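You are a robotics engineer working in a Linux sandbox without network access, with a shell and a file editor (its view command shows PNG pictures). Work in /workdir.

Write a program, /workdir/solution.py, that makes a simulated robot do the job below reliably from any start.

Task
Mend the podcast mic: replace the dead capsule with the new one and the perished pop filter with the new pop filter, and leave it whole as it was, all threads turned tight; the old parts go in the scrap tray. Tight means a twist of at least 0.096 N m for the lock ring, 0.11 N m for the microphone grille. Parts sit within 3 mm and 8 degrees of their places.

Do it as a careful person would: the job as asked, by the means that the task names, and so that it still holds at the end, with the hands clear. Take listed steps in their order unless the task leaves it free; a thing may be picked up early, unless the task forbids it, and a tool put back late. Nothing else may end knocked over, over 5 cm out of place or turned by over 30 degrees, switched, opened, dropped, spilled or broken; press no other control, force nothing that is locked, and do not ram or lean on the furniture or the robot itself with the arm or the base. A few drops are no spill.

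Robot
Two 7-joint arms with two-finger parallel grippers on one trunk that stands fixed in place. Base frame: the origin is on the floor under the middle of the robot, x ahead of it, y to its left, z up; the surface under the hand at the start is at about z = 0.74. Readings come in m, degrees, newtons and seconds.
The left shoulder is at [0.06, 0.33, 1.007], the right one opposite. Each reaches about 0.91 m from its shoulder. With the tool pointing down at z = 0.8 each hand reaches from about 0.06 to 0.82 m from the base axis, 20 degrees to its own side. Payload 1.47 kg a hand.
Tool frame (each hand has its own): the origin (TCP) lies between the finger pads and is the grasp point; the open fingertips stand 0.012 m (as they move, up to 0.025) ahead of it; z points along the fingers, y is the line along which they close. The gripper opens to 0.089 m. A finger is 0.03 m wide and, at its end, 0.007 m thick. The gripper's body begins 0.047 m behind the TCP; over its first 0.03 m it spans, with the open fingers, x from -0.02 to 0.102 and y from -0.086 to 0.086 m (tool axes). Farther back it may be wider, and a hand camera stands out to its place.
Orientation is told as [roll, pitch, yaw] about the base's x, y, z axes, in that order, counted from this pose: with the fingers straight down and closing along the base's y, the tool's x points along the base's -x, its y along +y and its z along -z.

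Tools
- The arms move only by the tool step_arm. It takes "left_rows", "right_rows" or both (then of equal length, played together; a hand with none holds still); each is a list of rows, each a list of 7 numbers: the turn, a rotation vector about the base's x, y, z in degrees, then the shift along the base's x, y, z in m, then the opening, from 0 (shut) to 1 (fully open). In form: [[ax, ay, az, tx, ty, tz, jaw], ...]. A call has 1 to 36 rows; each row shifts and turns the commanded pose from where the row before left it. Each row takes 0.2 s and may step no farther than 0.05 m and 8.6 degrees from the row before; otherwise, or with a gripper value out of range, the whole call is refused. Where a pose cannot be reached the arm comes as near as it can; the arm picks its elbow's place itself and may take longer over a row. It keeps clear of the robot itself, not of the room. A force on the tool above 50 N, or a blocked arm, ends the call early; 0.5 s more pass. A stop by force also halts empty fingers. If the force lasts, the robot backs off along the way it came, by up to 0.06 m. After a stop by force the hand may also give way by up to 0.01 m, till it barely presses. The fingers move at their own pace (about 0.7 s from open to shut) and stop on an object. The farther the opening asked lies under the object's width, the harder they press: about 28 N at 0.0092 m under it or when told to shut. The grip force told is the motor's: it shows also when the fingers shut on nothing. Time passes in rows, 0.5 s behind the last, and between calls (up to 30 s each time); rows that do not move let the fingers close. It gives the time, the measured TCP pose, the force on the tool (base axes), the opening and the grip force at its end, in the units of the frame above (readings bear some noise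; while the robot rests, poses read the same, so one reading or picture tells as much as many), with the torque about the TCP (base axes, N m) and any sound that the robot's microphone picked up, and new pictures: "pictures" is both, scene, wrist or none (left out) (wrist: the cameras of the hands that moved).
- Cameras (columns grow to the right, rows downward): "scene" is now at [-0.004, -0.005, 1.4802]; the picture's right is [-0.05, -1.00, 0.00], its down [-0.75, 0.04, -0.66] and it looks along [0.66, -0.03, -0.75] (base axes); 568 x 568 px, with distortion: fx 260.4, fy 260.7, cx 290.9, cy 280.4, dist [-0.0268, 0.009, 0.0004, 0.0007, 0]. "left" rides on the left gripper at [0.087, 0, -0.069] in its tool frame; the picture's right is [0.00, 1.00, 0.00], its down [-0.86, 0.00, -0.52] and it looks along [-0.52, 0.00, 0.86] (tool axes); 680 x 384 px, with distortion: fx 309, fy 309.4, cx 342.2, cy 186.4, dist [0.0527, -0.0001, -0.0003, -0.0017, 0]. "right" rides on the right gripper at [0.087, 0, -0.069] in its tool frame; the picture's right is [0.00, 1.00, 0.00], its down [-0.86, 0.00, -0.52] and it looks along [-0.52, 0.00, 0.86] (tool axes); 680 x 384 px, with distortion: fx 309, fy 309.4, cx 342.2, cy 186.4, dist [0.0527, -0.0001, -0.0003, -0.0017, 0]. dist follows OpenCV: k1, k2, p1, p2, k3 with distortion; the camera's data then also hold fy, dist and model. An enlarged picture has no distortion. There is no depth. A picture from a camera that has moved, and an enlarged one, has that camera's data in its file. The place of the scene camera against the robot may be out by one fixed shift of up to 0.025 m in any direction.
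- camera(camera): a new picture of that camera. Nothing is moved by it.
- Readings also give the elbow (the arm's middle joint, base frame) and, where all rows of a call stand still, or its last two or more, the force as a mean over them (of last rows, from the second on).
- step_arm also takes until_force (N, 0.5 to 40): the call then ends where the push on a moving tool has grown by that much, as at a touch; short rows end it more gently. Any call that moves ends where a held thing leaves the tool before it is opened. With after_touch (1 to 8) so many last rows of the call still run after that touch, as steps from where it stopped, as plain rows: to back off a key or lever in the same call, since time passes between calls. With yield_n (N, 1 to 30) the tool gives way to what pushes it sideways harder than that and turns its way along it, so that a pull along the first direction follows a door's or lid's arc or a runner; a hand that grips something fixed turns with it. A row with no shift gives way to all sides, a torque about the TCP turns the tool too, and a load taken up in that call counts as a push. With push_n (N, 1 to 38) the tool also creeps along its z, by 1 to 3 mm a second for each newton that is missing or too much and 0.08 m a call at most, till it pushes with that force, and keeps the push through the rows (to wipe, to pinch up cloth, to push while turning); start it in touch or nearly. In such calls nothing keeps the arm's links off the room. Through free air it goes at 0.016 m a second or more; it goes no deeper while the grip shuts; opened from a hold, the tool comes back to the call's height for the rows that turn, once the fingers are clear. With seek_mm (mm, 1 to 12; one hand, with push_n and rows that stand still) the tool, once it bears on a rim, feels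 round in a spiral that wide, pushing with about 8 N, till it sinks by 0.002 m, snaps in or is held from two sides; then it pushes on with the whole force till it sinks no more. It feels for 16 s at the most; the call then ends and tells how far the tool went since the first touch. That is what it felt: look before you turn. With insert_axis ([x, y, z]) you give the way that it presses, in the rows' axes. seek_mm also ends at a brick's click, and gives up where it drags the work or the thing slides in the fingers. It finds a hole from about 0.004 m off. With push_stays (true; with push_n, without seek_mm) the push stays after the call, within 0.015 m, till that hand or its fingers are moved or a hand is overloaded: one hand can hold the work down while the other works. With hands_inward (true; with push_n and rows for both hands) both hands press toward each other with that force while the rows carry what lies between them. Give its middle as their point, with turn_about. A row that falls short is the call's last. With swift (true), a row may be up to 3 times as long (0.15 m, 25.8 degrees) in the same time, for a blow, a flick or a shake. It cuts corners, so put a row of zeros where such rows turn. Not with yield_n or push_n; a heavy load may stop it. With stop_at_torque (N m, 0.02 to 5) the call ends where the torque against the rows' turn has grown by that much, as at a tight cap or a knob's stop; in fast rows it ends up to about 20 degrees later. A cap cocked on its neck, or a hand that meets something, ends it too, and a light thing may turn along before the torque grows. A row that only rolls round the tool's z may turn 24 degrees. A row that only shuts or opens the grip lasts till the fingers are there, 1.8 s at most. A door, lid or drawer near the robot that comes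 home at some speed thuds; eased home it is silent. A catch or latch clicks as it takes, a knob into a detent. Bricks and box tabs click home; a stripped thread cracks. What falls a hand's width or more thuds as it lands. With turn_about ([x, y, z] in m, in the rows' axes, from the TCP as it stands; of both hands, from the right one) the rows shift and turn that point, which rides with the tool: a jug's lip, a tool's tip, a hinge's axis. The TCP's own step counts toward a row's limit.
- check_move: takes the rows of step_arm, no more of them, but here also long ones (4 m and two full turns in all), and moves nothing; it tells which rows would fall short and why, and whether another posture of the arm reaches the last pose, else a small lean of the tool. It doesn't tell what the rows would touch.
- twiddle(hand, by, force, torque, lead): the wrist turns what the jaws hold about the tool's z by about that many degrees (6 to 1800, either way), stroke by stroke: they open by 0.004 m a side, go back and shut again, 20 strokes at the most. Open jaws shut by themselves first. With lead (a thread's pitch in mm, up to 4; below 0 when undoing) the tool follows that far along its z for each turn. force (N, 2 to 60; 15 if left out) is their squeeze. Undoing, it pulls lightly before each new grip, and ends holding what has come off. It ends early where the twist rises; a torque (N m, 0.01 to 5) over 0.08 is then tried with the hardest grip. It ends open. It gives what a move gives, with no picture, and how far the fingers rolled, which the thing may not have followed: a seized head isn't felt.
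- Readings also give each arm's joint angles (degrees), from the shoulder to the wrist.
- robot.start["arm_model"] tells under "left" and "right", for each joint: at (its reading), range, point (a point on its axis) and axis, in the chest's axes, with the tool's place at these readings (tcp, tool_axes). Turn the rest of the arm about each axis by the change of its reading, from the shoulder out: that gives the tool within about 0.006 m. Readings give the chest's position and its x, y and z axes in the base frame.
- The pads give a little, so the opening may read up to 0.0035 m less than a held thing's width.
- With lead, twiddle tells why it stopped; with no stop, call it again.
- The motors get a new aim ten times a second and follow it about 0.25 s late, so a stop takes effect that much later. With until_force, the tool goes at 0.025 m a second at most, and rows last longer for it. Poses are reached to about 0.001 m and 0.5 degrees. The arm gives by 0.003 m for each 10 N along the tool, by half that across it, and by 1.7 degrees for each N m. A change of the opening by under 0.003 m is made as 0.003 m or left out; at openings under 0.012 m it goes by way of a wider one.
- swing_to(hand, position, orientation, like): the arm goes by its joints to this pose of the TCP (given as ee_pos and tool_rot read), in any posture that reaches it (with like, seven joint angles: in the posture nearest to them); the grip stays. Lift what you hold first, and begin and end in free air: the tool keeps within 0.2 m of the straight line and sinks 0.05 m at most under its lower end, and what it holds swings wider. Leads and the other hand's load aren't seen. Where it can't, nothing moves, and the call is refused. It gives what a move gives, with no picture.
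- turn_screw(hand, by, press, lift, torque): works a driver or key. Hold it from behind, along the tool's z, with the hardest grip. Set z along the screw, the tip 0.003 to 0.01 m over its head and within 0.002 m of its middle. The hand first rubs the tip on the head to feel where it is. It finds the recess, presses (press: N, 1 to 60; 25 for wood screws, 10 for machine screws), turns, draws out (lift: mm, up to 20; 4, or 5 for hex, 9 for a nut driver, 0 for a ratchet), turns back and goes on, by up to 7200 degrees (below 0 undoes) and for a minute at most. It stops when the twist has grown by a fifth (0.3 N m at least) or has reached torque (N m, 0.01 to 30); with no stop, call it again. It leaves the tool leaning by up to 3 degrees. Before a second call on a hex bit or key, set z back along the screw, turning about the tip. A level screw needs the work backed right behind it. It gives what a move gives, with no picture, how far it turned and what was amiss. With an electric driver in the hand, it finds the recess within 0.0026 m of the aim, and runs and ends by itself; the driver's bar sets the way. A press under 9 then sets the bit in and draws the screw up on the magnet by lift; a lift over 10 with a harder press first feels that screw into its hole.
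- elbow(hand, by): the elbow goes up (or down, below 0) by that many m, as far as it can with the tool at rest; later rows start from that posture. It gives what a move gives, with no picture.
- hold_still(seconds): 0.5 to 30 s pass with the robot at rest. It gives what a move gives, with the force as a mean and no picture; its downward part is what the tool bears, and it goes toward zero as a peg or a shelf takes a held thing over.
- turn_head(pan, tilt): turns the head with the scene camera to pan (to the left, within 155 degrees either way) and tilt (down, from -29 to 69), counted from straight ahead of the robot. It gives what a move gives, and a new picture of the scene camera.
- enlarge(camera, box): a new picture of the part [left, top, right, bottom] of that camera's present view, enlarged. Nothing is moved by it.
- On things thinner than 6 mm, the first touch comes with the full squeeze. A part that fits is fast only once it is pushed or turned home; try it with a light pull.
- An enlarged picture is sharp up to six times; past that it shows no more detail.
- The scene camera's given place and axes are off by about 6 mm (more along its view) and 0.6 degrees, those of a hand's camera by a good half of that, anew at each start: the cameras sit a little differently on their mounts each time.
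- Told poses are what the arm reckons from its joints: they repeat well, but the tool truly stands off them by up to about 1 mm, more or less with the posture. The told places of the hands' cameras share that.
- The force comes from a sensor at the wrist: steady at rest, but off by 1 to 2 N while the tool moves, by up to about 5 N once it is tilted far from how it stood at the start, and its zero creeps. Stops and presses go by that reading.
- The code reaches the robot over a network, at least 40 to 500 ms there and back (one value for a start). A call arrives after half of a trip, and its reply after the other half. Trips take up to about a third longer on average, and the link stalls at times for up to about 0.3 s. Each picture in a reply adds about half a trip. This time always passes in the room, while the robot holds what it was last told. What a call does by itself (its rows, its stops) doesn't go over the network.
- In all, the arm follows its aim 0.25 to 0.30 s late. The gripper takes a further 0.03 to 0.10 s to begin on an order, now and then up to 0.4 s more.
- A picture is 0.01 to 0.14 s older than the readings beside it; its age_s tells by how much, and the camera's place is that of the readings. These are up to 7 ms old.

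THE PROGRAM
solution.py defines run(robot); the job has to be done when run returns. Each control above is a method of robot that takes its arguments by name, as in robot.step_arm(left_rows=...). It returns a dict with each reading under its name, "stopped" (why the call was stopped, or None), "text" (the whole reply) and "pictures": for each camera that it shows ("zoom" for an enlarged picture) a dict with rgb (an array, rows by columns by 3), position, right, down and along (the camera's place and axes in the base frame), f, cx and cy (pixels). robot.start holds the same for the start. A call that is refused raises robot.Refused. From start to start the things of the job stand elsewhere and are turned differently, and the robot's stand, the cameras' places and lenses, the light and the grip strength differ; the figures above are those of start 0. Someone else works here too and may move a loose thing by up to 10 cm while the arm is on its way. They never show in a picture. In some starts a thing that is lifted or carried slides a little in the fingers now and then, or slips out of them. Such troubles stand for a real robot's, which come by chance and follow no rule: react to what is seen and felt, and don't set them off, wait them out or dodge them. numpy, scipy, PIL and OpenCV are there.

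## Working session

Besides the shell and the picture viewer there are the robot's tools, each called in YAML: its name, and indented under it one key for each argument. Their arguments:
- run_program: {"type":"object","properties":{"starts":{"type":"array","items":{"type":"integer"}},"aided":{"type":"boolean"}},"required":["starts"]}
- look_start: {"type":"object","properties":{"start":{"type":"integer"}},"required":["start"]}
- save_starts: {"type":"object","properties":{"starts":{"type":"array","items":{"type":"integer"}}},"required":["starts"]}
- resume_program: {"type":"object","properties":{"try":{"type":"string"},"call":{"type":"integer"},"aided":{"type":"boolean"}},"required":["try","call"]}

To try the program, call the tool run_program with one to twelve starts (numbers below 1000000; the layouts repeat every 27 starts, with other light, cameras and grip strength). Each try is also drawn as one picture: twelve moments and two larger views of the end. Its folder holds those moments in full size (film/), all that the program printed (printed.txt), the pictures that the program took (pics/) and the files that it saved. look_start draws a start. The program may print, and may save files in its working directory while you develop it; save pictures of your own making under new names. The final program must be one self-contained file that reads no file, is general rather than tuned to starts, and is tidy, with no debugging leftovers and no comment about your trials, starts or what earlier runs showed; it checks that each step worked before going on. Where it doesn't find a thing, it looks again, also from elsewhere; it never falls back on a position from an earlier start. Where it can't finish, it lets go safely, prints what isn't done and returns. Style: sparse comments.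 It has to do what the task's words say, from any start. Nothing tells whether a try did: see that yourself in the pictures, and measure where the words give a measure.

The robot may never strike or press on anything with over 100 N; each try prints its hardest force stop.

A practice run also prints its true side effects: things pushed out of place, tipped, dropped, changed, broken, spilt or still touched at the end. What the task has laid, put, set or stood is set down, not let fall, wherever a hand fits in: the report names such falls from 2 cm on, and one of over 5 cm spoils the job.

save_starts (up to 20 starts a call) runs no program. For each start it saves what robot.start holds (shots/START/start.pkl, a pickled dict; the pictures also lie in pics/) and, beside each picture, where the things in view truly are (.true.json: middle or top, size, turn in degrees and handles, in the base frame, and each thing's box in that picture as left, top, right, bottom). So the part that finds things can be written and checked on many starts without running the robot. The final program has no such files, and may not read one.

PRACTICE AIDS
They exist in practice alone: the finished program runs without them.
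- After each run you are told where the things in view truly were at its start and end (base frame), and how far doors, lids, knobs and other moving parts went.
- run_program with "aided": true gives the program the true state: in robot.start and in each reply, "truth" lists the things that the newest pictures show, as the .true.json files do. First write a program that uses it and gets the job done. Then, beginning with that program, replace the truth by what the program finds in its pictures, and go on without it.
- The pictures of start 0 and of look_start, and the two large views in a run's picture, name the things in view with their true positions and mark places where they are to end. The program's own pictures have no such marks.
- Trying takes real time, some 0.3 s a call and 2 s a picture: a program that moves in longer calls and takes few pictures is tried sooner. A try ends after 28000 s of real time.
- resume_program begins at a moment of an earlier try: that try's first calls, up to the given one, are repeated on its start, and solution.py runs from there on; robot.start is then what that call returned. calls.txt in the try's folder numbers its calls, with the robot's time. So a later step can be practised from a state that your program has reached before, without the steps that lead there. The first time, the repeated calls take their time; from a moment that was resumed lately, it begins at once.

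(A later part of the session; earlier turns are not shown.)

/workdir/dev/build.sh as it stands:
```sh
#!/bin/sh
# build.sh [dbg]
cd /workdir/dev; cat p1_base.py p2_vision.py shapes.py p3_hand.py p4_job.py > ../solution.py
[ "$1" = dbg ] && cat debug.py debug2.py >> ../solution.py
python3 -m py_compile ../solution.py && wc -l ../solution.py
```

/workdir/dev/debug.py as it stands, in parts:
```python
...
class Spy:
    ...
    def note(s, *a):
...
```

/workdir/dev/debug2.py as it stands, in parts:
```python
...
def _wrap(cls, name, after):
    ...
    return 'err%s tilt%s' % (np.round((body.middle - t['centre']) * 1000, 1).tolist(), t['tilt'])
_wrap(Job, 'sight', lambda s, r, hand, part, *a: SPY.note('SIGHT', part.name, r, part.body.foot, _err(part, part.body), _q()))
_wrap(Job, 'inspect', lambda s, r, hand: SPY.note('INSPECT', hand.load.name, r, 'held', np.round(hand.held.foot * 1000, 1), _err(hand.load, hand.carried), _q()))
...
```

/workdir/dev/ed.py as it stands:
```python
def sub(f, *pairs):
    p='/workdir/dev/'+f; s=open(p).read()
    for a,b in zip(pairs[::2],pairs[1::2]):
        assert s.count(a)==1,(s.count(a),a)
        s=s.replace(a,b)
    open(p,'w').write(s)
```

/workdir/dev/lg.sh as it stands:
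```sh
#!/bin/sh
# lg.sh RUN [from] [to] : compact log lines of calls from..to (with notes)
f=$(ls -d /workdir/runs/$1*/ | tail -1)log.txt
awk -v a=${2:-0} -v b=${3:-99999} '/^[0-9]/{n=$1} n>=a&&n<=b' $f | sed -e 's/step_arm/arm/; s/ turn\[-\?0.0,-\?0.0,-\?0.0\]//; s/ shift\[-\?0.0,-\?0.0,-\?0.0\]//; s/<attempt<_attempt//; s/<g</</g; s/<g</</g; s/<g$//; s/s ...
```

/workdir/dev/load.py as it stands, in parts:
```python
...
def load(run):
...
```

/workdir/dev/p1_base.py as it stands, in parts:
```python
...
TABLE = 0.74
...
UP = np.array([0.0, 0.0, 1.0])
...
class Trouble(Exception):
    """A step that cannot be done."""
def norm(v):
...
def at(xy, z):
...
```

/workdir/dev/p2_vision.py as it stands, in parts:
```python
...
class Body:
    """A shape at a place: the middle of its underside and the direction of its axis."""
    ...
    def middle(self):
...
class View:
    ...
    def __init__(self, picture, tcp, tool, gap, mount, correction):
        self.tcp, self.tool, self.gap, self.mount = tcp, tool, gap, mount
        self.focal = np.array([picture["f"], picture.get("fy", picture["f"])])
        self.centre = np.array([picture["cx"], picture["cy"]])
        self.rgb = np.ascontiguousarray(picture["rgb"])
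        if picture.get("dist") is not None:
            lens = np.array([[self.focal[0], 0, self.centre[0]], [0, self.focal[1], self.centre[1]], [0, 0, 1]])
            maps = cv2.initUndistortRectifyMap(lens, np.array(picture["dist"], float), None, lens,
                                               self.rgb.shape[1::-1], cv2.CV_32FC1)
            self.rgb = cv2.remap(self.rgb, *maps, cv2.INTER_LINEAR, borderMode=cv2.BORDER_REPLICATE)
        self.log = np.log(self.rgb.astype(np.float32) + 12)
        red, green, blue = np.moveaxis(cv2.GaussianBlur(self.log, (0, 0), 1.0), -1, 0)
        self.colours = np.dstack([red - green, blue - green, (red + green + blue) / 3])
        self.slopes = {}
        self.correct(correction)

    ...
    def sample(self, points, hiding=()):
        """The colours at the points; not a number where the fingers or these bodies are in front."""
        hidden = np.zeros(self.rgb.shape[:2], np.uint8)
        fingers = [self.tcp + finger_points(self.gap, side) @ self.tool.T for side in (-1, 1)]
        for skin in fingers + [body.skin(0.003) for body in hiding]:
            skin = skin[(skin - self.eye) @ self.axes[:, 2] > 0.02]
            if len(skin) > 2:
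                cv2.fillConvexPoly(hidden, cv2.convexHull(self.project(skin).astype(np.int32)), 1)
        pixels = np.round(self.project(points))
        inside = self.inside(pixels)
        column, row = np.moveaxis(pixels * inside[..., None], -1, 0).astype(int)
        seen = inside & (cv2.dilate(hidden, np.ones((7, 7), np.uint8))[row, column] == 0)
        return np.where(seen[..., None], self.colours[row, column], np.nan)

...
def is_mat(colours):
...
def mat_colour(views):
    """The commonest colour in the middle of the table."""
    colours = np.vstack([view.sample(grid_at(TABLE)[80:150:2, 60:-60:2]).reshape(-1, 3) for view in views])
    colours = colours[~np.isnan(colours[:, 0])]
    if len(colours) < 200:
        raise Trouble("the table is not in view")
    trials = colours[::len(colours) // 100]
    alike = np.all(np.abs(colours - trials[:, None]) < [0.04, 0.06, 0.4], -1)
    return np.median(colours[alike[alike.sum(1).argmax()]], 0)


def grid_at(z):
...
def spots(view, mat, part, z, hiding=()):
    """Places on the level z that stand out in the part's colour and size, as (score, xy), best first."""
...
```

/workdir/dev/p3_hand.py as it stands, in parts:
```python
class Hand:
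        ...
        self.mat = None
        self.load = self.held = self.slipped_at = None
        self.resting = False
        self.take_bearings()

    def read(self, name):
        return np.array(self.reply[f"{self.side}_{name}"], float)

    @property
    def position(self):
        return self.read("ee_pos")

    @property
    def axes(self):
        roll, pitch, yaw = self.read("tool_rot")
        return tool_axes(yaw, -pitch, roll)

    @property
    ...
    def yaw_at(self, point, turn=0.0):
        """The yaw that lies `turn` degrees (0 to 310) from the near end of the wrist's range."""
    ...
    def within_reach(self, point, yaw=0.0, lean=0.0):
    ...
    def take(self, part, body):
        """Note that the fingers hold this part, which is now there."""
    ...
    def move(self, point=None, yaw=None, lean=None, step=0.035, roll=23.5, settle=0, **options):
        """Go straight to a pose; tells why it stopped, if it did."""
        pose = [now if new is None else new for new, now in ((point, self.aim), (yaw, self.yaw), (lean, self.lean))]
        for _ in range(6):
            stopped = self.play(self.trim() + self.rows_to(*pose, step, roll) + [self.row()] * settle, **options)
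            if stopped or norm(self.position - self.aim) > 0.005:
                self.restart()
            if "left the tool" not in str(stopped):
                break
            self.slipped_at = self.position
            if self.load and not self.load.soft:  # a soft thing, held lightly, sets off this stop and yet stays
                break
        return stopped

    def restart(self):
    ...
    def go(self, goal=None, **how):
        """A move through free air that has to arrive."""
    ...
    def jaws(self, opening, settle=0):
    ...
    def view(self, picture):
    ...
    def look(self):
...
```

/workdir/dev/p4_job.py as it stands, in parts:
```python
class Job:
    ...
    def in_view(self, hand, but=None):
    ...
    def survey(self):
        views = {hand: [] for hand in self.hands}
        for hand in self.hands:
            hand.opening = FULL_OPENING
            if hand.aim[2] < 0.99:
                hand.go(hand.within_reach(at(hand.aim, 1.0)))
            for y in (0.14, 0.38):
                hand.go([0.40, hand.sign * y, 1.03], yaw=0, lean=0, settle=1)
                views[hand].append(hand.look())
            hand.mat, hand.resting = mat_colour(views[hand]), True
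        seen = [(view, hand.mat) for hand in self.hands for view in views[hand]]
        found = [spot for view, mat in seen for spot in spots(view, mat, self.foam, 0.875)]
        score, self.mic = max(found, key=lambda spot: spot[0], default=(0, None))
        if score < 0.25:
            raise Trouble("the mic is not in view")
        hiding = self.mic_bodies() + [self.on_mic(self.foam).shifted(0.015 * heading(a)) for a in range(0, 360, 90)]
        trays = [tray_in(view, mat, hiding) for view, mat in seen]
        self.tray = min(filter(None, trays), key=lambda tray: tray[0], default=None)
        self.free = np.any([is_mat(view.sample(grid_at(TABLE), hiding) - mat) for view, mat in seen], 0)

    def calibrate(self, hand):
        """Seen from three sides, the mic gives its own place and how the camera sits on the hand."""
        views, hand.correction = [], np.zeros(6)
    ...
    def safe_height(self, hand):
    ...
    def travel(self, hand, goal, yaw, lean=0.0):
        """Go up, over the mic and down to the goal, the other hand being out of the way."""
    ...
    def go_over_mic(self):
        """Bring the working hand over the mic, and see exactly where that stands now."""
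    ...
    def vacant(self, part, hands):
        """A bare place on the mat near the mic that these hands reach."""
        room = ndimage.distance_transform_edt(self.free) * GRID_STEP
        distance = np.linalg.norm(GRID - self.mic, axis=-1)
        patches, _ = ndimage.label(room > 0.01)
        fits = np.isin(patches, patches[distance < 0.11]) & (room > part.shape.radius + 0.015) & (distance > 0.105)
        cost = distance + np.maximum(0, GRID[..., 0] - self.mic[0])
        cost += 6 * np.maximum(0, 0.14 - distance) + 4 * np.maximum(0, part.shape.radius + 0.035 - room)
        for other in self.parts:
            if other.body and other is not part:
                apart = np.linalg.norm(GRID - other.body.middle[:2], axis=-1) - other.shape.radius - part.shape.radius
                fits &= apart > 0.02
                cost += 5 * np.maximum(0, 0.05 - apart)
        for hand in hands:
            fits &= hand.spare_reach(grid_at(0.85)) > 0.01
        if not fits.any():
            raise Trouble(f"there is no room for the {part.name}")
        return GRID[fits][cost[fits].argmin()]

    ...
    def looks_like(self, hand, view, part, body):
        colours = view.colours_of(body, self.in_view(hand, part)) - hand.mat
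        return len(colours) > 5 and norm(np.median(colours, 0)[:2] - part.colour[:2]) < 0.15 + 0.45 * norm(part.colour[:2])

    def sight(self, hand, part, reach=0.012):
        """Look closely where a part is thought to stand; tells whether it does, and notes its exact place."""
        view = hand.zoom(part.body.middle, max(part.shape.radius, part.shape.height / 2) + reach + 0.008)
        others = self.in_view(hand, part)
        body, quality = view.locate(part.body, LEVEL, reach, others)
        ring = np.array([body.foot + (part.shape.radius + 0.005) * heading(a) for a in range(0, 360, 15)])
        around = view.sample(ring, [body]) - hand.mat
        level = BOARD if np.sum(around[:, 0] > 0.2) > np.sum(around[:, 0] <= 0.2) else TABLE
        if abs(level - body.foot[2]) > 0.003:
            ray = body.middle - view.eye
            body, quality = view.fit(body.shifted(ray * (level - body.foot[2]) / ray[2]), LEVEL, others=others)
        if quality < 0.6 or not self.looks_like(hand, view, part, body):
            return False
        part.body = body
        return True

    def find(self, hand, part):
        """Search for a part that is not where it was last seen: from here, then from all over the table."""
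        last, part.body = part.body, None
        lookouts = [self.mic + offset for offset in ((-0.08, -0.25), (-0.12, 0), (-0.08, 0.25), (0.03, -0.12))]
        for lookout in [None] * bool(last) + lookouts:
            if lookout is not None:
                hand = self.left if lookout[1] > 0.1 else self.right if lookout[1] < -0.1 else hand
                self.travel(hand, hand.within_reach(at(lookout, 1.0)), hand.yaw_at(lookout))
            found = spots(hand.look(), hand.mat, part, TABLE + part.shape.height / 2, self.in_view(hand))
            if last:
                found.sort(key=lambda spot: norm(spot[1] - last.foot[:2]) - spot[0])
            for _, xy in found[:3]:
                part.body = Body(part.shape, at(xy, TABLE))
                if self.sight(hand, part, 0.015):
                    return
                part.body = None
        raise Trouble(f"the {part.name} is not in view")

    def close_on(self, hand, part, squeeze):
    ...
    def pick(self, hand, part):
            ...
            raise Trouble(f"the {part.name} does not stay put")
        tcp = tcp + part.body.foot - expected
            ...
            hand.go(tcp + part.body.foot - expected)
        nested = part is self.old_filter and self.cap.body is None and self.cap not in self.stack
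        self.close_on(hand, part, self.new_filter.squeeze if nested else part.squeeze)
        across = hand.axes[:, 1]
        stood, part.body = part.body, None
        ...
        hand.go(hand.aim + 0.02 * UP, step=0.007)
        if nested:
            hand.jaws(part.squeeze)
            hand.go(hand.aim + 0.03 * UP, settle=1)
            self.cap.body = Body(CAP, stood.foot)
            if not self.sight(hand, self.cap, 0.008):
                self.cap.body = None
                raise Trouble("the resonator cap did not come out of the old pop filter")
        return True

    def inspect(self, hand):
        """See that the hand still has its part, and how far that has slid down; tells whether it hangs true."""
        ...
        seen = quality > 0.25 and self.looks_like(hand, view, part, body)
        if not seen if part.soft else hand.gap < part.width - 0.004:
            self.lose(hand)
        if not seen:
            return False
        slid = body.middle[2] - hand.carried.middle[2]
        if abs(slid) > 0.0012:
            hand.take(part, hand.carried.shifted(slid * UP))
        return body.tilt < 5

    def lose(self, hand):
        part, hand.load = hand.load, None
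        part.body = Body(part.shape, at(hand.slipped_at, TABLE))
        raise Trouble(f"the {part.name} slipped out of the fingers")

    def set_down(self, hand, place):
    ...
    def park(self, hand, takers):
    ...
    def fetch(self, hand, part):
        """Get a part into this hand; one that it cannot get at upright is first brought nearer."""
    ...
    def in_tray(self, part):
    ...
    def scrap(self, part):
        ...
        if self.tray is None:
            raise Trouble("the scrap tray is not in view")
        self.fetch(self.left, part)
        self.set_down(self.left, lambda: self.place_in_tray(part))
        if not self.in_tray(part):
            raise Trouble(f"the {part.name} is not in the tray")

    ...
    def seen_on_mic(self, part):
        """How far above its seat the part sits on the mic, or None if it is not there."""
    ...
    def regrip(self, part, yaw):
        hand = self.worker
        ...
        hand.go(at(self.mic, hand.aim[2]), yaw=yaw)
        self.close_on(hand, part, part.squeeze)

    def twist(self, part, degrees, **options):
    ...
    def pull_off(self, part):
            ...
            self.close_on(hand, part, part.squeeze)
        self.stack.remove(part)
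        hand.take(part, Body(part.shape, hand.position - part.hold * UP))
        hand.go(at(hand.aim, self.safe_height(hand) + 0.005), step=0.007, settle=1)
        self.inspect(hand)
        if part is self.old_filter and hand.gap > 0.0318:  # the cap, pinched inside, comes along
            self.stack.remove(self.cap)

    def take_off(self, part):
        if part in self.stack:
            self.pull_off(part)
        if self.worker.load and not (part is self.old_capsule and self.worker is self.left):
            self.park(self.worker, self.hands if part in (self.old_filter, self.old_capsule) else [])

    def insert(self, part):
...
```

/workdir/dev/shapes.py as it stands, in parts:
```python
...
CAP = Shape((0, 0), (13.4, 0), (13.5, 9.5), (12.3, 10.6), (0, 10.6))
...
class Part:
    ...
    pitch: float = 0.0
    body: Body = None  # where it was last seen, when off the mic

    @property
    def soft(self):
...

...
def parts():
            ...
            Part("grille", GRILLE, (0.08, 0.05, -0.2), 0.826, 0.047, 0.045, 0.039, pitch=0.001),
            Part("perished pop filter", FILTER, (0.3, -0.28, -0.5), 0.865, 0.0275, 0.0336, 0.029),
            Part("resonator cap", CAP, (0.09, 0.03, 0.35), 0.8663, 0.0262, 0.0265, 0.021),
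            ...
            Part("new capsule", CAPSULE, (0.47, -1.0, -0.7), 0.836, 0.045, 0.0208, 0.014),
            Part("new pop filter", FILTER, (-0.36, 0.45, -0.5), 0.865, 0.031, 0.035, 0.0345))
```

```bash
cd /workdir; grep '^#' runs/035_start1/log.txt | cut -c1-200 | head -120
```

```text
# ==== STEP get_ready t 0.0 call 3
# SURVEY mic [0.633, 0.099] tray 0.0078 [0.5328, 0.3366] [-0.3363, 0.9417] [-0.0098, -0.223, 4.5123] [-0.0229, -0.1996, 4.6091]
# CALIB right [1.0409, 2.5445, -4.222, -3.0926, 3.4457, 1.1641] [0.6187, 0.0992] true [0.619, 0.098, 0.795] yaw -51.0 q0.97 d[-11.3, -2.2, -3.7] t0.0 | q0.94 d[-16.4, -2.6, -3.7] t0.0 | q0.93 d[-16.8,
# CALIB left [3.7407, -1.8929, 2.4355, -1.1355, -8.9467, -0.3217] [0.6192, 0.0984] true [0.619, 0.098, 0.795] yaw -51.0 q0.93 d[2.8, 0.7, 2.4] t0.0 | q0.92 d[-0.8, 1.9, 2.0] t0.0 | q0.92 d[-2.0, -1.9,
# ==== STEP take_off foam windshield t 42.3 call 27
# MIC [0.6194, 0.0984] true [0.619, 0.098, 0.795] yaw -51.0 q0.90 d[0.5, -0.2, 0.0] t0.0
# INSPECT foam windshield True held [0.1, 0.1, 30.8] err[-0.5, 0.7, -1.2] tilt1 q0.81 d[2.5, -0.3, 5.6] t4.5 | col[0.35, -0.71, -1.0] n87 True
# INSPECT foam windshield True held [0.1, 0.1, 30.8] err[-0.3, 0.6, -0.4] tilt1 q0.78 d[2.2, 0.0, 7.8] t4.3 | col[0.33, -0.81, -0.72] n88 True
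# SIGHT foam windshield True [0.4862, 0.1409, 0.74] err[0.2, 0.9, 0.5] tilt0 q0.98 d[-0.2, -0.1, 0.0] t0.0 | col[0.34, -1.01, -0.46] n207 True
# ==== STEP take_off grille t 69.1 call 43
# MIC [0.6194, 0.0984] true [0.619, 0.098, 0.795] yaw -51.0 q0.89 d[-0.0, 0.0, 0.0] t0.0
# INSPECT grille True held [0.1, 0.0, 47.0] err[-0.2, 0.8, -0.3] tilt0 q0.69 d[0.1, -0.2, 10.3] t0.4 | col[0.13, -0.0, -1.23] n130 True
# INSPECT grille True held [0.1, 0.0, 47.0] err[-0.2, 0.5, -0.7] tilt0 q0.82 d[-0.2, 0.0, 9.5] t0.4 | col[0.13, -0.04, -0.97] n144 True
# SIGHT grille True [0.5078, 0.015, 0.74] err[0.8, -0.0, 0.5] tilt0 q0.64 d[0.2, -0.4, 0.0] t0.0 | col[0.1, -0.0, -0.53] n220 True
# ==== STEP take_off perished pop filter t 133.8 call 75
# MIC [0.6193, 0.0983] true [0.619, 0.098, 0.795] yaw -51.0 q0.89 d[-0.3, -0.2, 0.0] t0.0
# !! inspect raised the perished pop filter slipped out of the fingers
# ==== STEP take_off resonator cap t 151.9 call 86
# MIC [0.6276, 0.1045] true [0.628, 0.104, 0.795] yaw -51.0 q0.49 d[-0.2, 0.0, 8.2] t1.5 | col[0.11, 0.0, -0.13] n57 False | q0.37 d[6.9, 4.4, 0.0] t0.0 | q0.74 d[8.3, 6.1, 0.0] t0.0 | q0.80 d[-0.1, 0
# INSPECT resonator cap True held [0.0, 0.0, 27.8] err[0.8, 0.0, -0.7] tilt0 q0.93 d[0.1, -0.0, 2.8] t0.8 | col[0.12, -0.03, -0.89] n66 True
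# INSPECT resonator cap True held [0.0, 0.0, 27.8] err[-0.4, 0.9, -0.9] tilt0 q0.94 d[-0.0, 0.1, 4.5] t0.7 | col[0.14, -0.04, -1.19] n66 True
# SIGHT resonator cap True [0.5858, -0.0278, 0.74] err[-0.2, 0.2, 0.3] tilt0 q0.98 d[0.0, -0.7, 0.0] t0.0 | col[0.11, -0.02, -0.64] n72 True
# ==== STEP take_off lock ring t 182.2 call 108
# MIC [0.6277, 0.1046] true [0.628, 0.104, 0.795] yaw -51.0 q0.89 d[0.3, 0.2, 0.0] t0.0
# INSPECT lock ring True held [0.0, -0.0, 28.0] err[-0.1, 1.0, 0.5] tilt0 q0.94 d[0.0, -0.1, 4.3] t0.3 | col[0.1, -0.04, -0.69] n109 True
# INSPECT lock ring True held [0.0, -0.0, 28.0] err[-0.5, 0.9, 0.3] tilt0 q0.92 d[0.1, 0.0, 4.3] t0.3 | col[0.14, -0.07, -0.6] n108 True
# SIGHT lock ring True [0.5461, 0.2191, 0.74] err[0.1, 0.1, 0.6] tilt0 q0.94 d[0.0, -0.2, 0.0] t0.0 | col[0.05, -0.03, -0.69] n120 True
# ==== STEP take_off damping ring t 246.8 call 141
# MIC [0.6278, 0.1046] true [0.628, 0.104, 0.795] yaw -51.0 q0.90 d[0.2, 0.1, 0.0] t0.0
# INSPECT damping ring True held [0.0, -0.0, 26.5] err[1.0, 0.3, -0.1] tilt0 q0.97 d[0.0, -0.0, 4.1] t0.4 | col[-0.41, -0.36, -1.4] n44 True
# INSPECT damping ring True held [0.0, -0.0, 26.5] err[1.0, 0.7, 0.0] tilt0 q0.96 d[0.0, -0.0, 4.1] t0.5 | col[-0.44, -0.38, -1.38] n44 True
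# SIGHT damping ring True [0.6635, -0.0246, 0.74] err[0.5, 0.4, 0.5] tilt0 q0.98 d[0.1, -0.1, 0.0] t0.0 | col[-0.39, -0.31, -1.18] n52 True
# ==== STEP take_off dead capsule t 273.1 call 158
# MIC [0.6277, 0.1046] true [0.628, 0.104, 0.795] yaw -51.0 q0.90 d[-0.1, -0.2, 0.0] t0.0
# INSPECT dead capsule True held [-0.1, 0.2, 45.0] err[-0.5, 0.7, 0.2] tilt0 q0.83 d[-0.0, 0.0, 6.9] t0.4 | col[0.09, 0.12, -1.81] n91 True
# ==== STEP scrap dead capsule t 285.2 call 165
# INSPECT dead capsule True held [-0.1, 0.2, 45.0] err[-0.3, 0.8, -0.5] tilt0 q0.77 d[0.1, 0.0, 7.0] t0.4 | col[0.07, 0.18, -1.85] n90 True
# SIGHT dead capsule True [0.5374, 0.3184, 0.744] err[0.4, 0.4, -0.1] tilt0 q0.93 d[0.0, -0.2, 0.0] t0.0 | col[0.16, 0.02, -0.9] n114 True
# ==== STEP scrap perished pop filter t 296.4 call 173
```

```bash
cd /workdir; cat runs/*/log.txt | grep -o 'STOP [^@]*' | sed -e 's/[0-9.]\+/N/g' | cut -c1-200 | sort | uniq -c | sort -rn | head -20; cat runs/035_start1/printed.txt | tail -20; W=200 dev/lg.sh 035 27 60
```

```text
     13 STOP stopped in row N (left hand): the force on the tool changed by as much as was asked; the commanded pose now lies on the row's line,as far along as the tool got EXTRA {'stopped in row N (left hand
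     12 STOP stopped in row N (left hand): the held thing left the tool; the commanded pose is now the measured one EXTRA {'stopped in row N (left hand)': 'the held thing left the tool; the commanded pose is 
      1 STOP stopped in row N (left hand): the held thing left the tool; the commanded pose is now the measured one EXTRA {'heard': 'thud','stopped in row N (left hand)': 'the held thing left the tool; the co
Trouble: the perished pop filter slipped out of the fingers
Trouble: the perished pop filter is out of reach
Trouble: the perished pop filter is out of reach
Trouble: the perished pop filter is out of reach
Trouble: the perished pop filter is out of reach
Trouble: the perished pop filter is out of reach
Trouble: the perished pop filter is out of reach
Not done: scrap the perished pop filter; fit the new capsule; fit the damping ring; fit the lock ring; fit the resonator cap; fit the new pop filter; fit the grille; fit the foam windshield
t 316 calls 186 cpu 12
27 46.5 arm L n9 turn[-0.1,-0.0,-180.0] jaw0.0738 -> p[0.6186,0.0992,0.9546] r[0.2,-0.2,-7.7] F[0.0,-0.3,0.0] M[0.05,-0.01,0.02] gap0.0741 g0.0 j[41,29,-24,83,12,71,-172] @move<go<fly<travel<go_over_m
28 48.0 arm L n3 turn[-0.0,0.1,-0.1] shift[0.5,-0.8,-14.8] jaw0.0738 -> p[0.6196,0.0979,0.9399] r[0.3,-0.2,-7.4] F[0.1,0.0,0.1] M[0.0,0.01,0.0] gap0.0741 g0.0 j[41,30,-24,84,12,69,-172] @move<go<fly<t
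29 48.0 enlarge L box=[170,22,516,217] pic15 @zoom<go_over_mic<pull_off<take_off<attempt
# MIC [0.6194, 0.0984] true [0.619, 0.098, 0.795] yaw -51.0 q0.90 d[0.5, -0.2, 0.0] t0.0
30 52.5 arm L n15 turn[-0.1,0.0,-0.0] shift[0.1,0.1,-65.9] jaw0.0738 until_force=6 -> p[0.6189,0.0988,0.874] r[0.3,-0.1,-7.4] F[0.1,0.1,0.1] M[-0.01,0.02,0.01] gap0.0741 g0.1 j[40,33,-22,90,13,60,-173
31 53.7 arm L n1 jaw0.0554 -> p[0.6192,0.0988,0.8748] r[-0.3,-0.3,-7.4] F[0.4,0.0,0.7] M[0.01,0.05,0.01] gap0.0552 g1.2 j[39,32,-21,90,13,60,-173] @jaws<close_on<pull_off<take_off
32 56.8 arm L n11 shift[0.0,0.0,64.0] jaw0.0554 -> p[0.6195,0.0987,0.9381] r[0.1,0.2,-7.4] F[-0.3,0.0,-0.3] M[0.0,-0.04,0.01] gap0.0552 g0.1 j[40,30,-24,84,12,69,-172] @move<go<pull_off<take_off
33 56.8 enlarge L box=[59,59,634,384] pic16 @zoom<inspect<pull_off<take_off<attempt
# INSPECT foam windshield True held [0.1, 0.1, 30.8] err[-0.5, 0.7, -1.2] tilt1 q0.81 d[2.5, -0.3, 5.6] t4.5 | col[0.35, -0.71, -1.0] n87 True
34 59.7 arm L n7 turn[-0.0,-0.0,8.6] shift[-133.4,42.5,-2.0] jaw0.0554 -> p[0.4857,0.1406,0.9359] r[-0.2,-0.1,1.0] F[-0.2,-0.4,-0.2] M[0.07,-0.02,0.0] gap0.0552 g1.2 j[48,1,-24,121,1,58,-156] @move<go
35 59.7 camera L pic17 @look<set_down<park<take_off<attempt
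36 59.7 enlarge L box=[65,66,628,384] pic18 @zoom<inspect<set_down<park
# INSPECT foam windshield True held [0.1, 0.1, 30.8] err[-0.3, 0.6, -0.4] tilt1 q0.78 d[2.2, 0.0, 7.8] t4.3 | col[0.33, -0.81, -0.72] n88 True
37 63.0 arm L n6 shift[0.1,0.1,-150.1] jaw0.0554 -> p[0.4864,0.1412,0.7862] r[-0.1,0.1,1.0] F[-0.1,-0.2,0.0] M[0.02,-0.04,0.01] gap0.0556 g1.2 j[48,18,-23,129,13,35,-164] @move<go<set_down<park<take_o
38 65.2 arm L n5 shift[0.0,0.0,-19.1] jaw0.0554 until_force=3 -> p[0.4869,0.1409,0.7681] r[-0.1,0.1,1.0] F[-0.3,-0.4,-0.1] M[0.07,-0.04,0.01] gap0.0556 g1.3 j[46,21,-22,129,15,32,-166] STOP row 5 (lef
39 66.4 arm L n2 turn[0.1,-0.1,0.1] shift[-0.8,0.1,-1.2] jaw0.0554 until_force=3 -> p[0.4864,0.141,0.7675] r[-0.2,0.1,1.1] F[0.2,-0.1,0.6] M[0.06,-0.03,0.0] gap0.0556 g1.3 j[46,21,-22,129,15,32,-166] 
40 67.6 arm L n1 jaw0.0698 -> p[0.486,0.1409,0.7663] r[-0.1,0.1,1.1] F[-0.2,-0.6,-0.3] M[0.1,-0.03,0.01] gap0.0692 g0.0 j[46,21,-22,129,15,32,-166] @jaws<set_down<park<take_off<attempt
41 69.1 arm L n3 shift[0.0,0.0,51.1] jaw0.0698 -> p[0.4861,0.141,0.8181] r[-0.2,0.0,1.1] F[-0.1,-0.1,-0.2] M[0.01,-0.02,0.0] gap0.0692 g0.0 j[48,14,-24,128,9,39,-162] @move<go<set_down<park<take_off
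42 69.1 enlarge L box=[186,132,505,312] pic19 @zoom<sight<set_down<park
# SIGHT foam windshield True [0.4862, 0.1409, 0.74] err[0.2, 0.9, 0.5] tilt0 q0.98 d[-0.2, -0.1, 0.0] t0.0 | col[0.34, -1.01, -0.46] n207 True
# ==== STEP take_off grille t 69.1 call 43
43 71.7 arm L n5 turn[0.2,0.0,-0.0] shift[0.0,0.0,111.9] jaw0.0624 -> p[0.4857,0.141,0.9301] r[-0.2,0.0,1.0] F[-0.2,-0.1,0.2] M[0.0,-0.03,0.0] gap0.0624 g0.2 j[48,2,-24,122,1,57,-156] @move<go<fly<tra
44 73.9 arm L n7 turn[0.1,0.0,-8.6] shift[133.5,-42.6,0.0] jaw0.0624 -> p[0.6197,0.0981,0.9297] r[0.0,0.1,-7.6] F[-0.1,-0.4,-0.2] M[0.07,-0.02,0.0] gap0.0624 g0.1 j[40,30,-23,85,12,68,-172] @move<go<f
45 73.9 enlarge L box=[166,24,522,225] pic21 @zoom<go_over_mic<pull_off<take_off<attempt
# MIC [0.6194, 0.0984] true [0.619, 0.098, 0.795] yaw -51.0 q0.89 d[-0.0, 0.0, 0.0] t0.0
46 78.0 arm L n13 shift[-0.1,0.1,-56.9] jaw0.0624 until_force=6 -> p[0.6194,0.0989,0.8727] r[0.0,0.1,-7.6] F[-0.1,-0.3,-0.1] M[0.05,-0.02,0.01] gap0.0624 g0.1 j[40,33,-23,90,14,60,-174] @move<lower<pu
47 79.2 arm L n1 jaw0.0560 -> p[0.6193,0.0987,0.873] r[0.0,0.1,-7.6] F[-0.2,-0.3,0.0] M[0.06,-0.04,0.01] gap0.0564 g0.2 j[40,33,-23,90,14,60,-174] @jaws<regrip<unscrew<pull_off<take_off<attempt
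48 80.3 arm L n1 jaw0.0560 -> p[0.6193,0.0987,0.873] r[0.0,0.1,-7.6] F[-0.1,-0.3,-0.1] M[0.04,-0.03,0.0] gap0.0564 g0.0 j[40,33,-23,90,14,60,-174] @move<go<regrip<unscrew<pull_off<take_off
49 81.5 arm L n1 jaw0.0390 -> p[0.6193,0.0985,0.8731] r[-0.1,0.1,-7.6] F[0.0,-1.0,-0.2] M[0.1,-0.01,0.0] gap0.0452 g19.0 j[40,33,-23,90,14,60,-174] @jaws<close_on<regrip<unscrew<pull_off<take_off
50 85.2 arm L n14 turn[-0.0,-0.0,305.0] shift[0.0,-0.1,0.8] jaw0.0390 -> p[0.6191,0.0984,0.8736] r[0.0,-0.3,-62.5] F[-0.2,0.7,-0.7] M[-0.01,0.04,-0.01] gap0.0448 g19.0 j[70,57,-72,87,55,77,110] @move<
51 86.4 arm L n1 jaw0.0560 -> p[0.6192,0.0983,0.8737] r[0.0,-0.3,-62.6] F[0.2,-0.1,-0.4] M[0.02,0.03,0.01] gap0.0564 g0.1 j[70,57,-72,87,55,77,110] @jaws<regrip<unscrew<pull_off<take_off<attempt
52 90.0 arm L n13 turn[0.0,0.0,-305.0] jaw0.0560 -> p[0.6194,0.0985,0.8737] r[0.3,-0.1,-7.5] F[-0.2,-0.1,-0.2] M[0.02,-0.03,0.0] gap0.0564 g0.0 j[41,33,-23,90,14,60,-174] @move<go<regrip<unscrew<pull_
53 91.2 arm L n1 jaw0.0390 -> p[0.6195,0.0983,0.8738] r[0.2,-0.1,-7.4] F[-0.3,-0.1,0.0] M[-0.01,-0.06,0.01] gap0.0456 g19.4 j[41,33,-23,90,14,60,-174] @jaws<close_on<regrip<unscrew<pull_off<take_off
54 94.9 arm L n14 turn[-0.1,0.0,305.0] shift[0.0,0.0,0.8] jaw0.0390 -> p[0.6194,0.0981,0.8742] r[-0.1,-0.2,-62.5] F[-0.8,0.5,-0.4] M[-0.03,-0.01,0.03] gap0.0456 g19.0 j[70,57,-72,86,55,77,110] @move<t
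55 96.3 arm L n1 jaw0.0560 -> p[0.6194,0.0981,0.8742] r[-0.1,-0.2,-62.7] F[-0.2,0.2,-0.1] M[-0.02,-0.04,0.0] gap0.056 g0.1 j[70,57,-72,86,55,77,110] @jaws<regrip<unscrew<pull_off<take_off<attempt
56 99.9 arm L n13 turn[0.0,0.0,-305.0] jaw0.0560 -> p[0.6194,0.0988,0.875] r[0.2,0.0,-7.5] F[-0.5,-0.1,0.0] M[0.04,-0.07,0.0] gap0.056 g0.1 j[41,33,-23,90,14,60,-174] @move<go<regrip<unscrew<pull_off<
57 101.1 arm L n1 jaw0.0390 -> p[0.6194,0.0985,0.8751] r[0.2,0.0,-7.6] F[-1.2,0.1,2.1] M[0.01,-0.04,0.01] gap0.0461 g19.3 j[41,33,-23,90,14,60,-174] @jaws<close_on<regrip<unscrew<pull_off<take_off
58 104.8 arm L n14 turn[-0.0,0.0,305.0] shift[0.0,-0.1,0.8] jaw0.0390 -> p[0.6194,0.0985,0.8757] r[-0.1,-0.2,-62.5] F[-0.7,0.3,-0.8] M[-0.04,-0.02,0.03] gap0.0461 g19.9 j[70,57,-73,86,55,77,110] @move
59 106.0 arm L n1 jaw0.0560 -> p[0.6194,0.0985,0.8757] r[-0.1,-0.2,-62.6] F[-0.2,0.0,-0.1] M[0.01,-0.03,0.0] gap0.0564 g0.1 j[70,57,-72,86,55,77,110] @jaws<regrip<unscrew<pull_off<take_off<attempt
60 109.5 arm L n13 turn[0.0,0.0,-305.0] jaw0.0560 -> p[0.6188,0.0981,0.8751] r[0.2,-0.1,-7.9] F[-0.3,-0.1,0.1] M[0.02,-0.04,0.0] gap0.0564 g0.0 j[41,33,-24,90,14,60,-174] @move<go<regrip<unscrew<pull_
```

```bash
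cd /workdir/dev; cat > /tmp/e1.py <<'EOF'
from ed import sub
sub('shapes.py',
'''    body: Body = None  # where it was last seen, when off the mic
''','''    body: Body = None  # where it was last seen, when off the mic
    near: tuple = None  # where to look first, when it has gone missing
''',
'0.865, 0.0275, 0.0336, 0.029)','0.865, 0.029, 0.035, 0.0346)',
'0.865, 0.031, 0.035, 0.0345)','0.865, 0.029, 0.035, 0.0346)')
sub('p2_vision.py',
'''        self.colours = np.dstack([red - green, blue - green, (red + green + blue) / 3])
''','''        fine, coarse = (cv2.GaussianBlur(self.log.mean(2), (0, 0), sigma) for sigma in (0.7, 3))
        grain = cv2.GaussianBlur(np.abs(fine - coarse), (0, 0), 6)
        self.colours = np.dstack([red - green, blue - green, (red + green + blue) / 3, grain])
''',
'''"""The colours at the points; not a number where the fingers or these bodies are in front."""''',
'''"""Colour and grain at the points; not a number where the fingers or these bodies are in front."""''',
'''.reshape(-1, 3) for view in views])
    colours = colours[~np''','''.reshape(-1, 4) for view in views])
    colours = colours[~np''',
'''[0.04, 0.06, 0.4], -1)
    return np.median(colours[alike[alike.sum(1).argmax()]], 0)''','''[0.04, 0.06, 0.4, 1], -1)
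    return np.median(colours[alike[alike.sum(1).argmax()]], 0) * [1, 1, 1, 0]''')
sub('p3_hand.py',
'''    @property
    def carried(self):''','''    def lose(self):
        part, self.load = self.load, None
        part.near = self.slipped_at[:2]
        raise Trouble(f"the {part.name} slipped out of the fingers")

    @property
    def carried(self):''',
'''            if "left the tool" not in str(stopped):
                break
            self.slipped_at = self.position
            if self.load and not self.load.soft:  # a soft thing, held lightly, sets off this stop and yet stays
                break
        return stopped
''','''            loosened = "left the tool" in str(stopped)  # a light grip can set this off and yet hold
            if loosened:
                self.slipped_at = self.position
            if self.load and not self.load.soft and self.gap < self.load.width - 0.004:
                self.lose()
            if not loosened:
                break
        return stopped
''')
sub('p4_job.py',
'''        self.free = np.any([is_mat(view.sample(grid_at(TABLE), hiding) - mat) for view, mat in seen], 0)
''','''        self.free = np.any([is_mat(view.sample(grid_at(TABLE), hiding) - mat) for view, mat in seen], 0)
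        for part in (self.new_capsule, self.new_filter):
            self.spot(self.right, part)
''',
'''        cost += 6 * np.maximum(0, 0.14 - distance) + 4 * np.maximum(0, part.shape.radius + 0.035 - room)''',
'''        cost += 6 * np.maximum(0, 0.14 - distance) + 3 * np.maximum(0, part.shape.radius + 0.045 - room)''',
'''        return len(colours) > 5 and norm(np.median(colours, 0)[:2] - part.colour[:2]) < 0.15 + 0.45 * norm(part.colour[:2])
''','''        if len(colours) < 6:
            return False
        *hue, _, grain = np.median(colours, 0)
        if part is self.grille and part is not hand.load and grain < 0.11:
            return False
        return norm(np.subtract(hue, part.colour[:2])) < 0.15 + 0.45 * norm(part.colour[:2])
''',
'''        if quality < 0.6 or not self.looks_like(hand, view, part, body):
            return False
        part.body = body
        return True
''','''        if quality < (0.45 if part is self.grille else 0.6) or not self.looks_like(hand, view, part, body):
            return False
        part.body = body
        return True

    def spot(self, hand, part):
        """Look for a part from where the hand is; tells whether it was found."""
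        part.body = None
        found = spots(hand.look(), hand.mat, part, TABLE + part.shape.height / 2, self.in_view(hand))
        if part.near is not None:
            found.sort(key=lambda spot: norm(spot[1] - part.near) - spot[0])
        for _, xy in found[:3]:
            part.body = Body(part.shape, at(xy, TABLE))
            if self.sight(hand, part, 0.015):
                return True
        part.body = None
        return False
''',
'''        last, part.body = part.body, None
        lookouts = [self.mic + offset for offset in ((-0.08, -0.25), (-0.12, 0), (-0.08, 0.25), (0.03, -0.12))]
        for lookout in [None] * bool(last) + lookouts:
            if lookout is not None:
                hand = self.left if lookout[1] > 0.1 else self.right if lookout[1] < -0.1 else hand
                self.travel(hand, hand.within_reach(at(lookout, 1.0)), hand.yaw_at(lookout))
            found = spots(hand.look(), hand.mat, part, TABLE + part.shape.height / 2, self.in_view(hand))
            if last:
                found.sort(key=lambda spot: norm(spot[1] - last.foot[:2]) - spot[0])
            for _, xy in found[:3]:
                part.body = Body(part.shape, at(xy, TABLE))
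                if self.sight(hand, part, 0.015):
                    return
                part.body = None
        raise Trouble(f"the {part.name} is not in view")
''','''        if part.body:
            part.near = part.body.middle[:2]
            if self.spot(hand, part):
                return
        lookouts = [self.mic + offset for offset in ((-0.08, -0.25), (-0.12, 0), (-0.08, 0.25), (0.03, -0.12))]
        for lookout in [part.near] * (part.near is not None) + lookouts:
            hand = self.left if lookout[1] > 0.1 else self.right if lookout[1] < -0.1 else hand
            self.travel(hand, hand.within_reach(at(lookout, 1.0)), hand.yaw_at(lookout))
            if self.spot(hand, part):
                return
        raise Trouble(f"the {part.name} is not in view")
''',
'''        nested = part is self.old_filter and self.cap.body is None and self.cap not in self.stack
        self.close_on(hand, part, self.new_filter.squeeze if nested else part.squeeze)
''','''        self.close_on(hand, part, part.squeeze)
''',
'''        if nested:
            hand.jaws(part.squeeze)
            hand.go(hand.aim + 0.03 * UP, settle=1)
            self.cap.body = Body(CAP, stood.foot)
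            if not self.sight(hand, self.cap, 0.008):
                self.cap.body = None
                raise Trouble("the resonator cap did not come out of the old pop filter")
''','',
'''        if not seen if part.soft else hand.gap < part.width - 0.004:
            self.lose(hand)
        if not seen:
            return False
''','''        if not seen:
            return hand.lose() if part.soft else False
''',
'''        return body.tilt < 5

    def lose(self, hand):
        part, hand.load = hand.load, None
        part.body = Body(part.shape, at(hand.slipped_at, TABLE))
        raise Trouble(f"the {part.name} slipped out of the fingers")
''','''        return body.tilt < (8 if part.soft else 5)
''',
'''            raise Trouble("the scrap tray is not in view")
        self.fetch(self.left, part)
''','''            raise Trouble("the scrap tray is not in view")
        if part.body and self.in_tray(part):
            return
        self.fetch(self.left, part)
''',
'''        self.stack.remove(part)
        hand.take(part, Body(part.shape, hand.position - part.hold * UP))
        hand.go(at(hand.aim, self.safe_height(hand) + 0.005), step=0.007, settle=1)
        self.inspect(hand)
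        if part is self.old_filter and hand.gap > 0.0318:  # the cap, pinched inside, comes along
            self.stack.remove(self.cap)

    def take_off(self, part):
        if part in self.stack:
            self.pull_off(part)
        if self.worker.load and not (part is self.old_capsule and self.worker is self.left):
            self.park(self.worker, self.hands if part in (self.old_filter, self.old_capsule) else [])
''','''        gripped = hand.position
        self.stack.remove(part)
        hand.take(part, Body(part.shape, gripped - part.hold * UP))
        if hand.move(at(self.mic, self.safe_height(hand) - 0.01), step=0.005, until_force=8):
            hand.move(gripped, step=0.003)
            self.stack.append(part)
            hand.load = None
            raise Trouble(f"the {part.name} is stuck")
        hand.go(at(self.mic, self.safe_height(hand) + 0.005), settle=1)
        self.inspect(hand)

    def take_off(self, part):
        hand, scrap = self.worker, part in (self.old_filter, self.old_capsule)
        if part not in self.stack and part.body is None and not hand.load:
            self.go_over_mic()
            if self.seen_on_mic(part) is None:
                self.find(hand, part)
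            else:
                self.stack.append(part)
        if part in self.stack:
            self.pull_off(part)
        if hand.load and scrap and hand is self.left:
            self.scrap(part)
        elif hand.load:
            self.park(hand, self.hands if scrap else [])
''')
sub('debug2.py', "_wrap(Job, 'sight', lambda s, r, hand, part, *a: SPY.note('SIGHT', part.name, r, part.body.foot,", "_wrap(Job, 'sight', lambda s, r, hand, part, *a: SPY.note('SIGHT', part.name, r, part.body.foot,")
EOF
python3 /tmp/e1.py && ./build.sh dbg
```

```text
Traceback (most recent call last):
  File "/tmp/e1.py", line 1, in <module>
    from ed import sub
ModuleNotFoundError: No module named 'ed'
```

run_program:
  starts: [1]
  aided: true

```text
start 1: the program ran to its end; ended at 29 s after 29 calls; force stops 0; side effects: none; picture: runs/037_start1/film.png
truly, at the start (base frame, m): podcast mic middle [0.619, 0.098, 0.795], turned -51.0 degrees; new capsule middle [0.586, -0.088, 0.765], turned -32.0 degrees; new pop filter middle [0.535, -0.211, 0.755], turned 72.0 degrees; foam windshield middle [0.619, 0.098, 0.875], turned -51.0 degrees; microphone grille middle [0.619, 0.098, 0.86], turned -51.0 degrees; scrap top [0.531, 0.336, 0.744], turned -70.0 degrees; spares board middle [0.559, -0.231, 0.745], turned -89.0 degrees; scrap tray middle [0.531, 0.336, 0.752], turned -70.0 degrees
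truly, at the end (base frame, m): podcast mic middle [0.619, 0.098, 0.795], turned -51.0 degrees; new capsule middle [0.586, -0.088, 0.765], turned -32.0 degrees; new pop filter middle [0.535, -0.211, 0.755], turned 72.0 degrees; foam windshield middle [0.619, 0.098, 0.875], turned -51.0 degrees; microphone grille middle [0.619, 0.098, 0.86], turned -51.0 degrees; scrap top [0.531, 0.336, 0.744], turned -70.0 degrees; spares board middle [0.559, -0.231, 0.745], turned -89.0 degrees; scrap tray middle [0.531, 0.336, 0.752], turned -70.0 degrees
start z0.0 [-0.1 -0.1 -0.1] [ 0.01  0.   -0.01] 0.0888 0.1 fil None cap None mic ([0.619, 0.098, 0.795], 0)
up 2 z2.4 [-0.1  0.  -0.3] [ 0.01 -0.02  0.01] 0.0288 0.0 fil None cap None mic ([0.619, 0.098, 0.795], 0)
up 4 z4.4 [-0.2  0.2  0.2] [-0.03 -0.03  0.01] 0.0288 0.1 fil None cap None mic ([0.619, 0.098, 0.795], 0)
up 6 z6.6 [-0.3  0.5  0.2] [-0.07 -0.05  0.  ] 0.0288 0.1 fil None cap None mic ([0.619, 0.098, 0.795], 0)
up 8 z9.0 [ 0.   0.5 -0.1] [-0.07  0.    0.  ] 0.0288 0.1 fil None cap None mic ([0.619, 0.098, 0.795], 0)
up 10 z9.6 [-0.3  0.3 -0.1] [-0.05 -0.04  0.  ] 0.0288 0.0 fil None cap None mic ([0.619, 0.098, 0.795], 0)
up 12 z11.8 [-0.2  0.1 -0.4] [ 0.   -0.03  0.  ] 0.0288 0.1 fil None cap None mic ([0.619, 0.098, 0.795], 0)
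up 14 z14.0 [-0.1  0.3 -0.4] [-0.05 -0.03  0.01] 0.0288 0.0 fil None cap None mic ([0.619, 0.098, 0.795], 0)
up 16 z16.3 [ 0.1  0.3 -0.1] [-0.03  0.01  0.  ] 0.0288 0.1 fil None cap None mic ([0.619, 0.098, 0.795], 0)
open z0.0 [ 0.1 -0.2 -0.2] [0.03 0.01 0.01] 0.0448 0.1 fil None cap None mic ([0.619, 0.098, 0.795], 0)
light z0.0 [ 0.  -0.1 -0.1] [0.02 0.   0.01] 0.0349 0.0 fil None cap None mic ([0.619, 0.098, 0.795], 0)
up 6 z5.9 [ 0.   0.3 -0.3] [-0.04 -0.01  0.  ] 0.0349 0.1 fil None cap None mic ([0.619, 0.098, 0.795], 0)
up 12 z12.1 [-0.2  0.2 -0.3] [-0.02 -0.03  0.  ] 0.0349 0.1 fil None cap None mic ([0.619, 0.098, 0.795], 0)
up 18 z18.4 [ 0.1  0.  -0.2] [0.01 0.   0.02] 0.0349 0.1 fil None cap None mic ([0.619, 0.098, 0.795], 0)
t 28 calls 30 cpu 1
```

```bash
cd /workdir/dev; PYTHONPATH=. python3 /tmp/e1.py && ./build.sh dbg
```

```text
1267 ../solution.py
```

run_program:
  starts: [1]
  aided: true

```text
start 1: the program ran to its end; ended at 629 s after 385 calls; force stops 0; side effects: none; picture: runs/038_start1/film.png
truly, at the start (base frame, m): podcast mic middle [0.619, 0.098, 0.795], turned -51.0 degrees; new capsule middle [0.586, -0.088, 0.765], turned -32.0 degrees; new pop filter middle [0.535, -0.211, 0.755], turned 72.0 degrees; foam windshield middle [0.619, 0.098, 0.875], turned -51.0 degrees; microphone grille middle [0.619, 0.098, 0.86], turned -51.0 degrees; scrap top [0.531, 0.336, 0.744], turned -70.0 degrees; spares board middle [0.559, -0.231, 0.745], turned -89.0 degrees; scrap tray middle [0.531, 0.336, 0.752], turned -70.0 degrees
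truly, at the end (base frame, m): podcast mic middle [0.619, 0.098, 0.795], turned -51.0 degrees; new capsule middle [0.446, -0.022, 0.759], turned 4.0 degrees; damping ring middle [0.567, 0.228, 0.744], turned 130.0 degrees; resonator cap middle [0.534, -0.013, 0.745], turned -56.0 degrees; new pop filter middle [0.535, -0.211, 0.755], turned 72.0 degrees; foam windshield middle [0.483, 0.065, 0.768], turned -50.0 degrees; lock ring middle [0.414, 0.134, 0.75], turned 134.0 degrees; microphone grille middle [0.498, 0.168, 0.773], turned 149.0 degrees; dead capsule middle [0.534, 0.365, 0.763], turned 26.0 degrees; perished pop filter middle [0.534, 0.317, 0.753], turned -21.0 degrees; scrap top [0.532, 0.336, 0.744], turned -70.0 degrees; scrap tray middle [0.532, 0.336, 0.752], turned -70.0 degrees; spares board middle [0.559, -0.231, 0.745], turned -89.0 degrees
Trouble: the perished pop filter is stuck
Trouble: the perished pop filter is stuck
Trouble: the perished pop filter is stuck
Trouble: the fingers are not round the new capsule
Trouble: the new capsule has shifted in the fingers
Trouble: the new capsule has shifted in the fingers
Trouble: the new capsule has shifted in the fingers
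Trouble: the new capsule has shifted in the fingers
Trouble: the new capsule has shifted in the fingers
Not done: fit the new capsule; fit the damping ring; fit the lock ring; fit the resonator cap; fit the new pop filter; fit the grille; fit the foam windshield
t 629 calls 386 cpu 70
```

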